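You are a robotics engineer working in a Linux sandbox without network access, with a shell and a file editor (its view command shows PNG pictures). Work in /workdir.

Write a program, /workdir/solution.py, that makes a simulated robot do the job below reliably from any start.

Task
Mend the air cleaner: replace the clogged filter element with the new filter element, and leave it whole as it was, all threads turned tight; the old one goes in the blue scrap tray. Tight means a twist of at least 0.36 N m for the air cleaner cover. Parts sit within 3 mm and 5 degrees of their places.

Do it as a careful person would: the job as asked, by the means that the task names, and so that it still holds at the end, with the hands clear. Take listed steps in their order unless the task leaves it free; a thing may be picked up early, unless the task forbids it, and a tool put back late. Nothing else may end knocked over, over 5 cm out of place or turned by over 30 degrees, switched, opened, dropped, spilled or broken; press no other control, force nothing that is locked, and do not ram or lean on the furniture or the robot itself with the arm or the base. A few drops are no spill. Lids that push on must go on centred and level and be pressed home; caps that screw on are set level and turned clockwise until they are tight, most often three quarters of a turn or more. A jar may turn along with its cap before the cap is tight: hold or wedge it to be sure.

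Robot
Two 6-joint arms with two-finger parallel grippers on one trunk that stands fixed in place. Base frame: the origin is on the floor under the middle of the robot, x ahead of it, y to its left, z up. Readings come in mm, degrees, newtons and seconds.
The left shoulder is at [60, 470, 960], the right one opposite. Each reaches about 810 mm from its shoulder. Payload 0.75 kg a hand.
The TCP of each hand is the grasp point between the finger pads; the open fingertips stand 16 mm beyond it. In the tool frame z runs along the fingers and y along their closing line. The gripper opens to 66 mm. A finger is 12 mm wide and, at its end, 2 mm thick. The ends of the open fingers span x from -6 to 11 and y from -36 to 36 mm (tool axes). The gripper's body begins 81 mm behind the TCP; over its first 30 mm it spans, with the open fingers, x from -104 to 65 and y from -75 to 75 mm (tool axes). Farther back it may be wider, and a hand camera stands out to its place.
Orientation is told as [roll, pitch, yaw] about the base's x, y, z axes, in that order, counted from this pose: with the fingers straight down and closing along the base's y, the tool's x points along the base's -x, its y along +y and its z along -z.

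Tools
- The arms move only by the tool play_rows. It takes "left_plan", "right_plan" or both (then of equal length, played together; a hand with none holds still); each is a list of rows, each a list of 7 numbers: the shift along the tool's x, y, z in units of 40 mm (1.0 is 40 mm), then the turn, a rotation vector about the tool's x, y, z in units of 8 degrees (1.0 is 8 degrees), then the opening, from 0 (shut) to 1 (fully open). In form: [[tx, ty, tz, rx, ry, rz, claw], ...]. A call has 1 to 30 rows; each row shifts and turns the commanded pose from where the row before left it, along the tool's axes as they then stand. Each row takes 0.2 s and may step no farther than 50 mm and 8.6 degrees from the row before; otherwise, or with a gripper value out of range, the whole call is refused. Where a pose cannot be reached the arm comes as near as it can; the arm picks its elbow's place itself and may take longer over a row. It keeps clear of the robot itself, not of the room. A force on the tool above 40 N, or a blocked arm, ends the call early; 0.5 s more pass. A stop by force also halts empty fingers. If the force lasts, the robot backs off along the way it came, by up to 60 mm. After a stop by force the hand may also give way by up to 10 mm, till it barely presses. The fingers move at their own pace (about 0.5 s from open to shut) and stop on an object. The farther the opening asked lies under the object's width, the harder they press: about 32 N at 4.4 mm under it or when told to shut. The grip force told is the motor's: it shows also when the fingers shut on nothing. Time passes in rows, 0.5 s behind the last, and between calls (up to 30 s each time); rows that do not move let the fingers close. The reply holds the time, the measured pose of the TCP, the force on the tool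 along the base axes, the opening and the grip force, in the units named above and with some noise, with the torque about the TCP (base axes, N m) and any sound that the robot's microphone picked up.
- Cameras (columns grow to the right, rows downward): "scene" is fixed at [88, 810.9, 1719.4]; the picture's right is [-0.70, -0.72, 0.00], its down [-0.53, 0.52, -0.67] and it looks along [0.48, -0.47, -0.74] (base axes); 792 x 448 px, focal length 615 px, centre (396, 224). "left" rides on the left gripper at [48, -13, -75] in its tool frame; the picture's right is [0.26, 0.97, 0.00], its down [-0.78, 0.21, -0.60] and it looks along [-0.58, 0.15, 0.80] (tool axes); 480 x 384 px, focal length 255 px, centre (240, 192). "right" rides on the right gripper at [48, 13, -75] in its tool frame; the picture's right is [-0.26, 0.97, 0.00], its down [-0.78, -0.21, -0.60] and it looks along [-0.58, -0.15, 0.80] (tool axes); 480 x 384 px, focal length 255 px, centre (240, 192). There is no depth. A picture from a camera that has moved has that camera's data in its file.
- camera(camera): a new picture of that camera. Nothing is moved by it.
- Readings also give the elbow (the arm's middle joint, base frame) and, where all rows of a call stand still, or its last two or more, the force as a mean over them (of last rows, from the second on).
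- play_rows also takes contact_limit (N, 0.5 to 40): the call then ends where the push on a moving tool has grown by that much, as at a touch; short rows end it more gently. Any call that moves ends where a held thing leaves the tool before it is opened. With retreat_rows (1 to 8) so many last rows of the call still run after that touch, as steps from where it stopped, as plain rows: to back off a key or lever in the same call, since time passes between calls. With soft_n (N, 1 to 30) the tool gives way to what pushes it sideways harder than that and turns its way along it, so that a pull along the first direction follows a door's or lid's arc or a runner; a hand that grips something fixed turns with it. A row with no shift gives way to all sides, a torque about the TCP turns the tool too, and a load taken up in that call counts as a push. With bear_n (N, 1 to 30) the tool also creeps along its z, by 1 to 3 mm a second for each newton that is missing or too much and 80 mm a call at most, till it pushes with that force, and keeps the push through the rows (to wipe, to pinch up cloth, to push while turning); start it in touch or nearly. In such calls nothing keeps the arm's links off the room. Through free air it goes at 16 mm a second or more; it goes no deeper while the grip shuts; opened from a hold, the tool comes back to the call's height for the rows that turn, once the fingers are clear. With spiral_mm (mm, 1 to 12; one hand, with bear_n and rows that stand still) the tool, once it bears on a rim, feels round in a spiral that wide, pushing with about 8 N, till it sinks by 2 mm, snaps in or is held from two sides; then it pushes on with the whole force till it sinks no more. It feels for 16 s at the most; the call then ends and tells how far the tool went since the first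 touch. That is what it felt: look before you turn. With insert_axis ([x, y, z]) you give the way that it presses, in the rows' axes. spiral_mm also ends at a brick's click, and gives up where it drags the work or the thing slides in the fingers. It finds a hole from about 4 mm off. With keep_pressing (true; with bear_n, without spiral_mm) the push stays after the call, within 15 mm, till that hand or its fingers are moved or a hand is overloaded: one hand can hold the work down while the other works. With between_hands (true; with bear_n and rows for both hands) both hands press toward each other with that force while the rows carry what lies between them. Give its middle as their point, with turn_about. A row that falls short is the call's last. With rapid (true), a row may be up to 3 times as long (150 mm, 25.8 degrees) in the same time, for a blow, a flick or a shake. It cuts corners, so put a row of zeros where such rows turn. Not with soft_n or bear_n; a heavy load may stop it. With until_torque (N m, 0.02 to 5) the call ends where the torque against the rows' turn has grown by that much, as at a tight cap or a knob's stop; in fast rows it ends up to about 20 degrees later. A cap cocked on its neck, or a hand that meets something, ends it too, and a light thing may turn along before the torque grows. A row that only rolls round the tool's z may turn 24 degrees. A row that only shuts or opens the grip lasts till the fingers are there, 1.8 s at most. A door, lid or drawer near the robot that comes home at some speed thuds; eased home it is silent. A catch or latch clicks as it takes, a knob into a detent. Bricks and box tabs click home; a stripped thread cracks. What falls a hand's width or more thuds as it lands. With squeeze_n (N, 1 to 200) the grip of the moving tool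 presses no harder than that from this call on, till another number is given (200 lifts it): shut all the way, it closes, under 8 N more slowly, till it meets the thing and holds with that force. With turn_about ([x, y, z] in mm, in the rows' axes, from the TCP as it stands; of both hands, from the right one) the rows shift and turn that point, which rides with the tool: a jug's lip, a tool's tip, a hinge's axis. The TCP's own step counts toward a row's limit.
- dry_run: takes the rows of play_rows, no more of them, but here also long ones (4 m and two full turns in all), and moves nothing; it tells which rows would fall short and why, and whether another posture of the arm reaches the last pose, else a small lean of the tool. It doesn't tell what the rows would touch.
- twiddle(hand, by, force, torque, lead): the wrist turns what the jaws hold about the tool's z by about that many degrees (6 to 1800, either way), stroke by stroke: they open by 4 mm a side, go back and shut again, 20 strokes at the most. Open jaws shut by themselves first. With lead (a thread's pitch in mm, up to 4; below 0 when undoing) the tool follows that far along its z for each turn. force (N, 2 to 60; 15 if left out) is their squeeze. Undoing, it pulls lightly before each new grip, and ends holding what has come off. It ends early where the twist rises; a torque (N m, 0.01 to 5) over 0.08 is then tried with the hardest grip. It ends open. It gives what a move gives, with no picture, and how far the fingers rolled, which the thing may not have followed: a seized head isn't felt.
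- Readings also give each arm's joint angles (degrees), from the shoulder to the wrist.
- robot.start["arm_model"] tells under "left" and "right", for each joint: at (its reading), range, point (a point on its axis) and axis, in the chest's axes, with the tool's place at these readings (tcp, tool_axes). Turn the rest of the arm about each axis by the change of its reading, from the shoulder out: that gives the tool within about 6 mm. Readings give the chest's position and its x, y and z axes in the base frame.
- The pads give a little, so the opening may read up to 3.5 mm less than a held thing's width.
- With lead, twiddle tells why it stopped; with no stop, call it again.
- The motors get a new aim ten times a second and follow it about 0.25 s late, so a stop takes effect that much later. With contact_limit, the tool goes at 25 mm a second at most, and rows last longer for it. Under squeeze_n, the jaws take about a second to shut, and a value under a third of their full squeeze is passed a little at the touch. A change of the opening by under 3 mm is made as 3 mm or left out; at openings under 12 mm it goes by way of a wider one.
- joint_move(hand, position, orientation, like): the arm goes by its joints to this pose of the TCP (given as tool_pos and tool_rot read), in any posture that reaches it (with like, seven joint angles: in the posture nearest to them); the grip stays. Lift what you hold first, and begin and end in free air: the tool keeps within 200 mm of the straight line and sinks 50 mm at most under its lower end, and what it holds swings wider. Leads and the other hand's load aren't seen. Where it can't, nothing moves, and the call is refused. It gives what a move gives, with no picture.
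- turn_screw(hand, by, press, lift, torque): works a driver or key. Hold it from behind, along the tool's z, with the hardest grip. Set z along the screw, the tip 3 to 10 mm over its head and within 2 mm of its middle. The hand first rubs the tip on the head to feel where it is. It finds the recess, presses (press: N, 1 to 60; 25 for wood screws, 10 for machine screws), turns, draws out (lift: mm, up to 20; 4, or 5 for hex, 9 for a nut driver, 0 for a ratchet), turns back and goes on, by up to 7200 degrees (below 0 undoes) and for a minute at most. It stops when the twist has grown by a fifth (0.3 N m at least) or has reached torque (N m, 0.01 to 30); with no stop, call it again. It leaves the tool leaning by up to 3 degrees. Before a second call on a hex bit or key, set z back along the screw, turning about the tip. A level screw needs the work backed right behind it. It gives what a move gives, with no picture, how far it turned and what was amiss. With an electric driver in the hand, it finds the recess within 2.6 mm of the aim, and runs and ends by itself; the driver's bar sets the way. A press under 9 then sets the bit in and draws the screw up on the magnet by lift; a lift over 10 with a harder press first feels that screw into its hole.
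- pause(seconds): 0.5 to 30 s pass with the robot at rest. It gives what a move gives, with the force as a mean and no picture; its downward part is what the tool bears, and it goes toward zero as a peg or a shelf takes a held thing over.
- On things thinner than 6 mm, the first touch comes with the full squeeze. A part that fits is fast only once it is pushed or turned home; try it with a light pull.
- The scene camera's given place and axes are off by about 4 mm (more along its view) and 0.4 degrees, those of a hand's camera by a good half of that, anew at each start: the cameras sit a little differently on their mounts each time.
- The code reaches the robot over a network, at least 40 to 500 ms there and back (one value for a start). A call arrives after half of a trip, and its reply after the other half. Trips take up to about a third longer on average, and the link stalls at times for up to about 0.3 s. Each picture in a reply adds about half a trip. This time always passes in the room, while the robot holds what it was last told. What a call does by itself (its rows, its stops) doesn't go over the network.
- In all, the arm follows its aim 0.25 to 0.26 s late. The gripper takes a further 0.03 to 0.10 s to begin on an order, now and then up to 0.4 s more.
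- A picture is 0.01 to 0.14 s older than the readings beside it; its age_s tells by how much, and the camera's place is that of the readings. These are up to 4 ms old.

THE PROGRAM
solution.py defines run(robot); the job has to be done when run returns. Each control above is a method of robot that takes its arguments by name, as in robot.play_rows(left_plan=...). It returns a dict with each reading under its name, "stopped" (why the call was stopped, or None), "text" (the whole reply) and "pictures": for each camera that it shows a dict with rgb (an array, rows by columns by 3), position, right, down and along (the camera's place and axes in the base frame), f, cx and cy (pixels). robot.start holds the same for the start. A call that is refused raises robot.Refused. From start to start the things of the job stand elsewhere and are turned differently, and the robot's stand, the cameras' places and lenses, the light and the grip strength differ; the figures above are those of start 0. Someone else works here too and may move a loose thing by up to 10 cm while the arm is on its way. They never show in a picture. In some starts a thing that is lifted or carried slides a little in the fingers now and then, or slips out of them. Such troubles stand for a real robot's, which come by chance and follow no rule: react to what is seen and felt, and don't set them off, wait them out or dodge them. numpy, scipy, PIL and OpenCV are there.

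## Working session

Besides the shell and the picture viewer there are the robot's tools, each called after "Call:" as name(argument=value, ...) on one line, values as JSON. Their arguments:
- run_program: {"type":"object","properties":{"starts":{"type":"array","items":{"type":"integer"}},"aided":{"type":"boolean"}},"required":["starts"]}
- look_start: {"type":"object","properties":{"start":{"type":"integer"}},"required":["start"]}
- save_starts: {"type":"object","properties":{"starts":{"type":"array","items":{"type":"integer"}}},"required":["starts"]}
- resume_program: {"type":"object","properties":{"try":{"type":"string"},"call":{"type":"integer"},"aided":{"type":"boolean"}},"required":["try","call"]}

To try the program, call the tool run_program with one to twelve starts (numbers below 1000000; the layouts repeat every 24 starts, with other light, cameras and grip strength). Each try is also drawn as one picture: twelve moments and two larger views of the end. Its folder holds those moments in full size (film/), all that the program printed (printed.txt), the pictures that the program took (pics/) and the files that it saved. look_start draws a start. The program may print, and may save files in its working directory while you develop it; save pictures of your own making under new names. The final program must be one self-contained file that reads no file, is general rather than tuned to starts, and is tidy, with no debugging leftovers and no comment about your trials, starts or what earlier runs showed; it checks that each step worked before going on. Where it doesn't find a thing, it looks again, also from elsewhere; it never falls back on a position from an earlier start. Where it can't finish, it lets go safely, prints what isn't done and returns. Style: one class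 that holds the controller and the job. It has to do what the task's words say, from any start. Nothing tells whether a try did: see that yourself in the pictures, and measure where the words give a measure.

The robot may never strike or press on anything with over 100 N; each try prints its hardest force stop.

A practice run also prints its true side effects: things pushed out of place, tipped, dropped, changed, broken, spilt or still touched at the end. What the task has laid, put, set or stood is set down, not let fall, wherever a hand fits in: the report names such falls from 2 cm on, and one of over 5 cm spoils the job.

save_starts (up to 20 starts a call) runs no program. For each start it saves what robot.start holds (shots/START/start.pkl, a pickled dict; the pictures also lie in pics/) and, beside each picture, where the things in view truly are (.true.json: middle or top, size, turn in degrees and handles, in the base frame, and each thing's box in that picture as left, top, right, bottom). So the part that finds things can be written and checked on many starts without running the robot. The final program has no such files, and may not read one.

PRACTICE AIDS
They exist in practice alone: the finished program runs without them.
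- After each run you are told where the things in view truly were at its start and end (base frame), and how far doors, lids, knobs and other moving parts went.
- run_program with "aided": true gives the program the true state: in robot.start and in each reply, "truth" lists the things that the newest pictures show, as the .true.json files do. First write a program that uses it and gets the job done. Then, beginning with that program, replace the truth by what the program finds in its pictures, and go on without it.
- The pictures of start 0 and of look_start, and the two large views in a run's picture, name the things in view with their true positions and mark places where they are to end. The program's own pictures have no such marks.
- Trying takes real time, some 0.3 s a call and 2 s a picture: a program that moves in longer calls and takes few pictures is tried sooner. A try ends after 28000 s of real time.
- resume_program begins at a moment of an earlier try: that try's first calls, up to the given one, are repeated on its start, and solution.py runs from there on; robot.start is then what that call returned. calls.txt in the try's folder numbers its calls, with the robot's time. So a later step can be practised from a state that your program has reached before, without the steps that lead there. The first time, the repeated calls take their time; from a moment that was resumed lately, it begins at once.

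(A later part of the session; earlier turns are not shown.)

```bash
cd /workdir/runs; for r in 022_start0 022_start1 022_start2 022_start3 022_start4 022_start6; do echo "== $r"; grep -E "^(PLAN|STEP|TOUCH)" $r/out.txt | cut -c1-130 | uniq | head -40; done
```

```text
== 022_start0
TOUCH -0.9
STEP LAID cover [-0.2  0.8  0.5]
STEP scrap_old_element
PLAN clogged element left cost 25.2 lean -38 from [ 0.  0. -2.] to [ -30.5  172.9 -109. ]
TOUCH -0.5
STEP fit_new_element
PLAN new element right cost 10.0 lean -30 from [  49.3 -236.2 -115.6] to [  49.3 -236.2 -115.6]
TOUCH -2.9
STEP LAID new element [-0.4  0.7  0.5]
PLAN new element left cost 367.9 lean -68 from [ 105.5 -168.9  -84. ] to [ 0.  0. -2.]
PLAN new element left cost 272.9 lean -60 from [ 105.5 -168.9  -84. ] to [ -89.4 -143.7 -107. ]
PLAN new element left cost 8.6 lean 0 from [ -90. -144. -113.] to [ 0.  0. -2.]
PLAN new element left cost 270.1 lean -60 from [ 105.5 -168.9  -84. ] to [ -21.4 -164.  -107. ]
PLAN new element left cost 10.2 lean 15 from [ -22. -164. -113.] to [ 0.  0. -2.]
PLAN new element left cost 271.4 lean -60 from [ 105.5 -168.9  -84. ] to [ -89.5 -204.3 -107. ]
PLAN new element left cost 9.7 lean 15 from [ -90. -204. -113.] to [ 0.  0. -2.]
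PLAN new element left cost 270.0 lean -60 from [ 105.5 -168.9  -84. ] to [ -89.6 -264.4 -107. ]
PLAN new element left cost 10.2 lean 30 from [ -90. -264. -113.] to [ 0.  0. -2.]
PLAN new element left cost 269.3 lean -60 from [ 105.5 -168.9  -84. ] to [ -89.6  -83.5 -107. ]
PLAN new element left cost 10.5 lean 8 from [ -90.  -84. -113.] to [ 0.  0. -2.]
PLAN new element left cost 269.3 lean -60 from [ 105.5 -168.9  -84. ] to [ -21.6 -264.4 -107. ]
PLAN new element left cost 15.0 lean -45 from [ -22. -264. -113.] to [ 0.  0. -2.]
PLAN new element left cost 367.6 lean -68 from [ 105.5 -168.9  -84. ] to [ -99.  -296.4  -84. ]
PLAN new element right cost 117.6 lean 60 from [ -90. -324. -113.] to [ 0.  0. -2.]
PLAN new element left cost 369.9 lean -60 from [ 105.5 -168.9  -84. ] to [ -36.5 -298.9  -84. ]
PLAN new element right cost 118.0 lean 60 from [ -22. -324. -113.] to [ 0.  0. -2.]
PLAN new element left cost 270.0 lean -60 from [ 105.5 -168.9  -84. ] to [ -89.6 -264.4 -107. ]
PLAN new element left cost 10.2 lean 30 from [ -90. -264. -113.] to [ 0.  0. -2.]
PLAN new element left cost 370.3 lean -60 from [ 105.5 -168.9  -84. ] to [ -48.  -296.4  -84. ]
PLAN new element right cost 117.9 lean 60 from [ -39. -324. -113.] to [ 0.  0. -2.]
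PLAN new element right cost 466.2 lean -83 from [ 105.5 -168.9  -84. ] to [ -92.5 -363.5 -101.2]
PLAN new element right cost 117.4 lean 60 from [ -90. -364. -113.] to [ 0.  0. -2.]
PLAN new element right cost 466.8 lean -83 from [ 105.5 -168.9  -84. ] to [  -7.  -382.5 -101.2]
PLAN new element right cost 117.8 lean 60 from [  -5. -384. -113.] to [ 0.  0. -2.]
PLAN new element right cost 465.8 lean -83 from [ 105.5 -168.9  -84. ] to [ -58.5 -423.5 -101.2]
PLAN new element right cost 117.2 lean 60 from [ -56. -424. -113.] to [ 0.  0. -2.]
PLAN new element left cost 271.4 lean -60 from [ 105.5 -168.9  -84. ] to [ -89.5 -204.3 -107. ]
PLAN new element left cost 9.7 lean 15 from [ -90. -204. -113.] to [ 0.  0. -2.]
PLAN new element right cost 466.8 lean -83 from [ 105.5 -168.9  -84. ] to [  10.3 -442.1 -101.2]
PLAN new element right cost 117.7 lean 60 from [  12. -444. -113.] to [ 0.  0. -2.]
== 022_start1
TOUCH -2.8
STEP LAID cover [0.6 0.6 0.5]
STEP scrap_old_element
PLAN clogged element left cost 23.6 lean -45 from [ 0.  0. -2.] to [  80.8  270.9 -109. ]
TOUCH -1.1
STEP fit_new_element
PLAN new element right cost 1.0 lean 0 from [ -81.9 -218.7 -113.7] to [ -81.9 -218.7 -113.7]
TOUCH -2.1
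STEP LAID new element [ 0.4 -0.7  0.5]
PLAN new element right cost 28.0 lean -45 from [ -15.7 -211.1  -84.5] to [ 0.  0. -2.]
TOUCH -0.2
STEP put_cover_on
PLAN cover left cost 294.9 lean 83 from [-107.6  482.   -73.6] to [ -69.5 -141.9  -96.3]
PLAN cover left cost 292.8 lean 83 from [-107.6  482.   -73.6] to [  -1.8 -163.3  -96.3]
PLAN cover left cost 292.7 lean 83 from [-107.6  482.   -73.6] to [ -53.1 -204.   -96.3]
PLAN cover left cost 306.0 lean 83 from [-107.6  482.   -73.6] to [-86.5 -82.6 -96.3]
PLAN cover left cost 285.9 lean 83 from [-107.6  482.   -73.6] to [ -90.7  117.6 -104.5]
PLAN cover left cost 370.8 lean 60 from [-107.6  482.   -73.6] to [ -56.  -261.9 -113. ]
PLAN cover left cost 349.7 lean 68 from [-107.6  482.   -73.6] to [  12.6 -222.5 -104.5]
PLAN cover left cost 285.2 lean 83 from [-107.6  482.   -73.6] to [ -90.9  178.1 -104.5]
PLAN cover left cost 285.8 lean 83 from [-107.6  482.   -73.6] to [ -73.7  137.6 -104.5]
PLAN cover left cost 282.6 lean 83 from [-107.6  482.   -73.6] to [ -56.   438.1 -113. ]
PLAN cover left cost 283.0 lean 83 from [-107.6  482.   -73.6] to [  -5.   478.1 -113. ]
PLAN cover left cost 283.6 lean 83 from [-107.6  482.   -73.6] to [  63.   478.1 -113. ]
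PLAN cover left cost 284.7 lean 83 from [-107.6  482.   -73.6] to [ -90.9  198.3 -104.5]
PLAN cover left cost 282.8 lean 83 from [-107.6  482.   -73.6] to [ -73.   378.1 -113. ]
PLAN cover left cost 283.2 lean 83 from [-107.6  482.   -73.6] to [ -90.   318.1 -113. ]
PLAN cover left cost 285.0 lean 90 from [-107.6  482.   -73.6] to [ -90.4  257.4 -104.5]
STEP put_cover_on
PLAN cover left cost 318.7 lean 83 from [-108.   481.7  -72.9] to [ -69.5 -141.9  -96.3]
PLAN cover left cost 316.6 lean 83 from [-108.   481.7  -72.9] to [  -1.8 -163.3  -96.3]
PLAN cover left cost 316.4 lean 83 from [-108.   481.7  -72.9] to [ -53.1 -204.   -96.3]
PLAN cover left cost 329.8 lean 83 from [-108.   481.7  -72.9] to [-86.5 -82.6 -96.3]
PLAN cover left cost 278.4 lean 90 from [-108.   481.7  -72.9] to [ -90.7  117.6 -104.5]
PLAN cover left cost 384.3 lean 60 from [-108.   481.7  -72.9] to [ -56.  -261.9 -113. ]
PLAN cover left cost 377.3 lean 60 from [-108.   481.7  -72.9] to [  12.  -221.9 -113. ]
PLAN cover left cost 280.1 lean 90 from [-108.   481.7  -72.9] to [ -90.4  177.4 -104.5]
PLAN cover left cost 279.7 lean 90 from [-108.   481.7  -72.9] to [ -73.8  137.8 -104.5]
PLAN cover left cost 275.3 lean 90 from [-108.   481.7  -72.9] to [ -56.6  437.5 -104.5]
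PLAN cover left cost 275.6 lean 90 from [-108.   481.7  -72.9] to [  -5.4  477.4 -104.5]
== 022_start2
TOUCH -4.3
STEP LAID cover [-0.  -0.8  0.5]
PLAN clogged element left cost 22.9 lean 53 from [ 0.  0. -2.] to [ -30.1  256.1 -109. ]
TOUCH -0.6
PLAN new element left cost 19.0 lean 45 from [ 139.7   78.3 -113.5] to [ 139.7   78.3 -113.5]
TOUCH 3.1
STEP LAID new element [-0.4  0.7  0.5]
PLAN new element left cost 76.0 lean -45 from [219.7 504.5 -82.2] to [ 0.  0. -2.]
TOUCH -1.1
PLAN cover right cost 23.0 lean -45 from [ -70.  -197.9  -68.2] to [ -90.4   99.8 -104.5]
PLAN cover right cost 22.4 lean 75 from [ -70.  -197.9  -68.2] to [  80.8  140.2 -104.5]
PLAN cover right cost 18.3 lean 83 from [ -70.  -197.9  -68.2] to [ -73.  -139.4 -113. ]
PLAN cover right cost 20.6 lean -60 from [ -70.  -197.9  -68.2] to [  -5.  -159.4 -113. ]
PLAN cover right cost 347.0 lean 68 from [ -70.  -197.9  -68.2] to [-77.3 399.8 -72. ]
PLAN cover right cost 18.2 lean 83 from [ -70.  -197.9  -68.2] to [ -56.  -199.4 -113. ]
PLAN cover right cost 345.0 lean -53 from [ -70.  -197.9  -68.2] to [-25.5 425.1 -72. ]
PLAN cover right cost 19.6 lean 83 from [ -70.  -197.9  -68.2] to [ -90.   -79.4 -113. ]
PLAN cover right cost 18.5 lean 83 from [ -70.  -197.9  -68.2] to [ -56.  -159.4 -113. ]
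PLAN cover right cost 18.5 lean 83 from [ -70.  -197.9  -68.2] to [ -22.  -219.4 -113. ]
PLAN cover right cost 17.7 lean 83 from [ -70.  -197.9  -68.2] to [ -22.  -279.4 -113. ]
PLAN cover right cost 17.0 lean 83 from [ -70.  -197.9  -68.2] to [ -22.  -339.4 -113. ]
PLAN cover right cost 17.3 lean 83 from [ -70.  -197.9  -68.2] to [ -90.  -219.4 -113. ]
PLAN cover right cost 22.6 lean -60 from [ -70.  -197.9  -68.2] to [  12.  -159.4 -113. ]
PLAN cover right cost 17.5 lean -75 from [ -70.  -197.9  -68.2] to [ -90.4 -280.2 -104.5]
PLAN cover right cost 16.9 lean -60 from [ -70.  -197.9  -68.2] to [ -90.  -339.4 -113. ]
STEP put_cover_on
PLAN cover right cost 15.5 lean 45 from [ -23.2 -215.3  -78.9] to [ -89.9   99.7 -104.5]
PLAN cover right cost 14.4 lean 45 from [ -23.2 -215.3  -78.9] to [  80.   140.6 -113. ]
PLAN cover right cost 14.7 lean 45 from [ -23.2 -215.3  -78.9] to [ -73.  -139.4 -113. ]
PLAN cover right cost 15.6 lean 45 from [ -23.2 -215.3  -78.9] to [  -5.  -159.4 -113. ]
PLAN cover right cost 341.7 lean 60 from [ -23.2 -215.3  -78.9] to [-68.7 399.8 -72. ]
PLAN cover right cost 14.2 lean 45 from [ -23.2 -215.3  -78.9] to [ -56.  -199.4 -113. ]
PLAN cover right cost 333.3 lean 45 from [ -23.2 -215.3  -78.9] to [ -9.3 419.8 -72. ]
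PLAN cover right cost 15.5 lean 45 from [ -23.2 -215.3  -78.9] to [ -90.   -79.4 -113. ]
PLAN cover right cost 14.7 lean 45 from [ -23.2 -215.3  -78.9] to [ -56.  -159.4 -113. ]
PLAN cover right cost 14.2 lean 45 from [ -23.2 -215.3  -78.9] to [ -22.  -219.4 -113. ]
PLAN cover right cost 14.3 lean 45 from [ -23.2 -215.3  -78.9] to [ -22.  -279.4 -113. ]
PLAN cover right cost 13.5 lean 45 from [ -23.2 -215.3  -78.9] to [ -22.  -339.4 -113. ]
PLAN cover right cost 13.4 lean 45 from [ -23.2 -215.3  -78.9] to [ -90.  -219.4 -113. ]
PLAN cover right cost 16.5 lean 45 from [ -23.2 -215.3  -78.9] to [  12.6 -160.1 -104.5]
== 022_start3
TOUCH -4.0
STEP LAID cover [0.2 0.8 0.5]
PLAN clogged element left cost 19.1 lean 8 from [ 0.  0. -2.] to [ -27.8  233.2 -109. ]
TOUCH -2.4
PLAN new element left cost 11.4 lean 22 from [ -35.3   71.5 -114.7] to [ -35.3   71.5 -114.7]
TOUCH -3.8
STEP LAID new element [0.4 0.7 0.5]
PLAN new element left cost 27.0 lean -45 from [-91.3 431.7 -89.7] to [ 0.  0. -2.]
TOUCH -0.7
PLAN cover left cost 10.2 lean 45 from [ 54.9 425.  -75.3] to [ -89.6 -134.8 -104.5]
PLAN cover left cost 11.0 lean 45 from [ 54.9 425.  -75.3] to [ -22. -154. -113.]
PLAN cover left cost 8.5 lean 45 from [ 54.9 425.  -75.3] to [ -90. -194. -113.]
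PLAN cover left cost 11.1 lean 45 from [ 54.9 425.  -75.3] to [ -90.  -74. -113.]
PLAN cover left cost 9.8 lean 45 from [ 54.9 425.  -75.3] to [ -22. -214. -113.]
PLAN cover left cost 10.9 lean 53 from [ 54.9 425.  -75.3] to [ -90. -254. -113.]
PLAN cover left cost 111.4 lean 53 from [ 54.9 425.  -75.3] to [ -42.5 -238.5  -72. ]
PLAN cover left cost 111.5 lean 53 from [ 54.9 425.  -75.3] to [ -94.3 -273.3  -72. ]
PLAN cover left cost 11.0 lean 45 from [ 54.9 425.  -75.3] to [  63.  426. -113.]
PLAN cover left cost 10.6 lean 45 from [ 54.9 425.  -75.3] to [  -5.  446. -113.]
PLAN cover left cost 9.9 lean 45 from [ 54.9 425.  -75.3] to [ -73.  446. -113.]
PLAN cover left cost 10.7 lean 45 from [ 54.9 425.  -75.3] to [  46.  486. -113.]
PLAN cover left cost 11.1 lean 45 from [ 54.9 425.  -75.3] to [  80.  366. -113.]
PLAN cover left cost 10.0 lean -38 from [ 54.9 425.  -75.3] to [ -90.  386. -113.]
PLAN cover left cost 10.2 lean 45 from [ 54.9 425.  -75.3] to [ -89.6 -134.8 -104.5]
PLAN cover left cost 10.5 lean 45 from [ 54.9 425.  -75.3] to [  12.  386. -113.]
TOUCH -3.6
TOUCH -1.3
== 022_start4
TOUCH -3.4
STEP LAID cover [-0.4 -0.7  0.5]
PLAN clogged element left cost 22.0 lean -38 from [ 0.  0. -2.] to [ -21.1  274.  -109. ]
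TOUCH -1.2
PLAN new element right cost 18.5 lean -38 from [  75.6 -258.4 -114.6] to [  75.6 -258.4 -114.6]
TOUCH -1.3
STEP LAID new element [-0.  -0.8  0.5]
PLAN new element left cost 23.2 lean -45 from [ -87.6 -253.7  -86.2] to [ 0.  0. -2.]
TOUCH -0.2
PLAN cover left cost 255.5 lean 53 from [-24.1 122.3 -73.4] to [ -89.6 -129.5 -104.5]
PLAN cover left cost 254.4 lean 53 from [-24.1 122.3 -73.4] to [ -89.6 -189.5 -104.5]
PLAN cover left cost 256.1 lean 53 from [-24.1 122.3 -73.4] to [ -22.  -148.7 -113. ]
PLAN cover left cost 254.0 lean 45 from [-24.1 122.3 -73.4] to [ -22.  -208.7 -113. ]
PLAN cover left cost 253.9 lean 45 from [-24.1 122.3 -73.4] to [ -90.  -248.7 -113. ]
PLAN cover left cost 255.6 lean 53 from [-24.1 122.3 -73.4] to [ -90.   111.3 -113. ]
PLAN cover left cost 256.0 lean 53 from [-24.1 122.3 -73.4] to [ -90.   -68.7 -113. ]
PLAN cover right cost 255.8 lean 53 from [-24.1 122.3 -73.4] to [ -90.  -348.7 -113. ]
PLAN cover left cost 255.6 lean 53 from [-24.1 122.3 -73.4] to [ -90.   111.3 -113. ]
PLAN cover left cost 254.5 lean 53 from [-24.1 122.3 -73.4] to [ -90.   431.3 -113. ]
PLAN cover left cost 255.6 lean 53 from [-24.1 122.3 -73.4] to [  46.   431.3 -113. ]
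PLAN cover left cost 255.5 lean 53 from [-24.1 122.3 -73.4] to [ -89.6 -129.5 -104.5]
PLAN cover left cost 255.8 lean 45 from [-24.1 122.3 -73.4] to [  80.8  151.  -104.5]
PLAN cover left cost 254.4 lean 53 from [-24.1 122.3 -73.4] to [ -89.6 -189.5 -104.5]
PLAN cover left cost 256.1 lean 53 from [-24.1 122.3 -73.4] to [ -22.  -148.7 -113. ]
PLAN cover left cost 255.1 lean 53 from [-24.1 122.3 -73.4] to [ -22.   431.3 -113. ]
STEP put_cover_on
PLAN cover left cost 254.1 lean 53 from [-25.1 123.7 -72.6] to [ -89.6 -129.5 -104.5]
PLAN cover left cost 253.0 lean 53 from [-25.1 123.7 -72.6] to [ -89.6 -189.5 -104.5]
PLAN cover left cost 254.4 lean 60 from [-25.1 123.7 -72.6] to [ -22.  -148.7 -113. ]
PLAN cover left cost 252.6 lean 45 from [-25.1 123.7 -72.6] to [ -22.  -208.7 -113. ]
PLAN cover left cost 252.5 lean 45 from [-25.1 123.7 -72.6] to [ -90.  -248.7 -113. ]
PLAN cover left cost 253.7 lean 60 from [-25.1 123.7 -72.6] to [ -90.   111.3 -113. ]
PLAN cover left cost 254.1 lean 60 from [-25.1 123.7 -72.6] to [ -90.   -68.7 -113. ]
PLAN cover right cost 254.4 lean 53 from [-25.1 123.7 -72.6] to [ -90.  -348.7 -113. ]
PLAN cover left cost 253.7 lean 60 from [-25.1 123.7 -72.6] to [ -90.   111.3 -113. ]
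PLAN cover left cost 252.4 lean 60 from [-25.1 123.7 -72.6] to [ -90.   431.3 -113. ]
PLAN cover left cost 253.7 lean 60 from [-25.1 123.7 -72.6] to [  46.   431.3 -113. ]
PLAN cover left cost 254.1 lean 53 from [-25.1 123.7 -72.6] to [ -89.6 -129.5 -104.5]
PLAN cover left cost 254.4 lean 45 from [-25.1 123.7 -72.6] to [  80.8  151.  -104.5]
PLAN cover left cost 253.0 lean 53 from [-25.1 123.7 -72.6] to [ -89.6 -189.5 -104.5]
== 022_start6
TOUCH -1.0
STEP LAID cover [0.4 0.7 0.5]
PLAN clogged element left cost 23.0 lean -45 from [ 0.  0. -2.] to [ 120.5  283.4 -109. ]
TOUCH -0.5
PLAN new element right cost 9.8 lean -30 from [  45.  -208.5 -112.5] to [  45.  -208.5 -112.5]
TOUCH -1.8
STEP LAID new element [-0.7  0.4  0.5]
PLAN new element right cost 130.0 lean 75 from [  -5.4 -275.8  -83.5] to [ 0.  0. -2.]
PLAN new element right cost 40.4 lean 75 from [  -5.4 -275.8  -83.5] to [ -40.3 -149.2 -101.2]
PLAN new element left cost 9.2 lean 0 from [ -39.  -151.4 -113. ] to [ 0.  0. -2.]
PLAN new element right cost 31.7 lean -60 from [  -5.4 -275.8  -83.5] to [ -40.3 -233.5 -101.2]
PLAN new element left cost 12.2 lean 22 from [ -39.  -231.4 -113. ] to [ 0.  0. -2.]
PLAN new element right cost 54.3 lean 68 from [  -5.4 -275.8  -83.5] to [ -90.4 -110.9 -107. ]
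PLAN new element left cost 11.4 lean 0 from [ -90.  -111.4 -113. ] to [ 0.  0. -2.]
PLAN new element right cost 35.4 lean -60 from [  -5.4 -275.8  -83.5] to [  31.  -129.9 -101.2]
PLAN new element right cost 13.3 lean 30 from [  29.  -131.4 -113. ] to [ 0.  0. -2.]
PLAN new element right cost 25.2 lean -60 from [  -5.4 -275.8  -83.5] to [ -22.1 -292.  -107. ]
PLAN new element right cost 12.3 lean 22 from [ -22.  -291.4 -113. ] to [ 0.  0. -2.]
PLAN new element right cost 46.5 lean 75 from [  -5.4 -275.8  -83.5] to [ -90.4 -190.9 -107. ]
PLAN new element right cost 12.5 lean 22 from [ -90.  -191.4 -113. ] to [ 0.  0. -2.]
PLAN new element right cost 31.5 lean -60 from [  -5.4 -275.8  -83.5] to [  29.4 -191.8 -107. ]
PLAN new element left cost 11.8 lean 30 from [  29.  -191.4 -113. ] to [ 0.  0. -2.]
PLAN new element right cost 25.4 lean -60 from [  -5.4 -275.8  -83.5] to [ -22.1 -352.  -107. ]
PLAN new element right cost 12.4 lean 22 from [ -22.  -351.4 -113. ] to [ 0.  0. -2.]
PLAN new element right cost 25.3 lean -60 from [  -5.4 -275.8  -83.5] to [ -22.1 -272.  -107. ]
PLAN new element right cost 12.3 lean 22 from [ -22.  -271.4 -113. ] to [ 0.  0. -2.]
PLAN new element right cost 38.8 lean 75 from [  -5.4 -275.8  -83.5] to [ -40.3 -169.2 -101.2]
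PLAN new element left cost 9.8 lean 8 from [ -39.  -171.4 -113. ] to [ 0.  0. -2.]
PLAN new element right cost 25.8 lean -60 from [  -5.4 -275.8  -83.5] to [  -4.9 -332.  -107. ]
PLAN new element right cost 12.5 lean 22 from [  -5.  -331.4 -113. ] to [ 0.  0. -2.]
PLAN new element right cost 25.9 lean -60 from [  -5.4 -275.8  -83.5] to [  -4.9 -392.  -107. ]
PLAN new element right cost 12.3 lean 22 from [  -5.  -391.4 -113. ] to [ 0.  0. -2.]
PLAN new element right cost 27.1 lean -60 from [  -5.4 -275.8  -83.5] to [  46.3 -431.9 -107. ]
PLAN new element right cost 12.4 lean 22 from [  46.  -431.4 -113. ] to [ 0.  0. -2.]
PLAN new element right cost 25.9 lean -60 from [  -5.4 -275.8  -83.5] to [  -5.1 -472.  -107. ]
PLAN new element right cost 12.1 lean -38 from [  -5.  -471.4 -113. ] to [ 0.  0. -2.]
PLAN new element right cost 24.7 lean -60 from [  -5.4 -275.8  -83.5] to [  62.4 -491.6 -107. ]
PLAN new element right cost 11.9 lean -38 from [  63.  -491.4 -113. ] to [ 0.  0. -2.]
PLAN new element right cost 24.3 lean -60 from [  -5.4 -275.8  -83.5] to [  -5.6 -531.5 -107. ]
PLAN new element right cost 12.0 lean -45 from [  -5.  -531.4 -113. ] to [ 0.  0. -2.]
```

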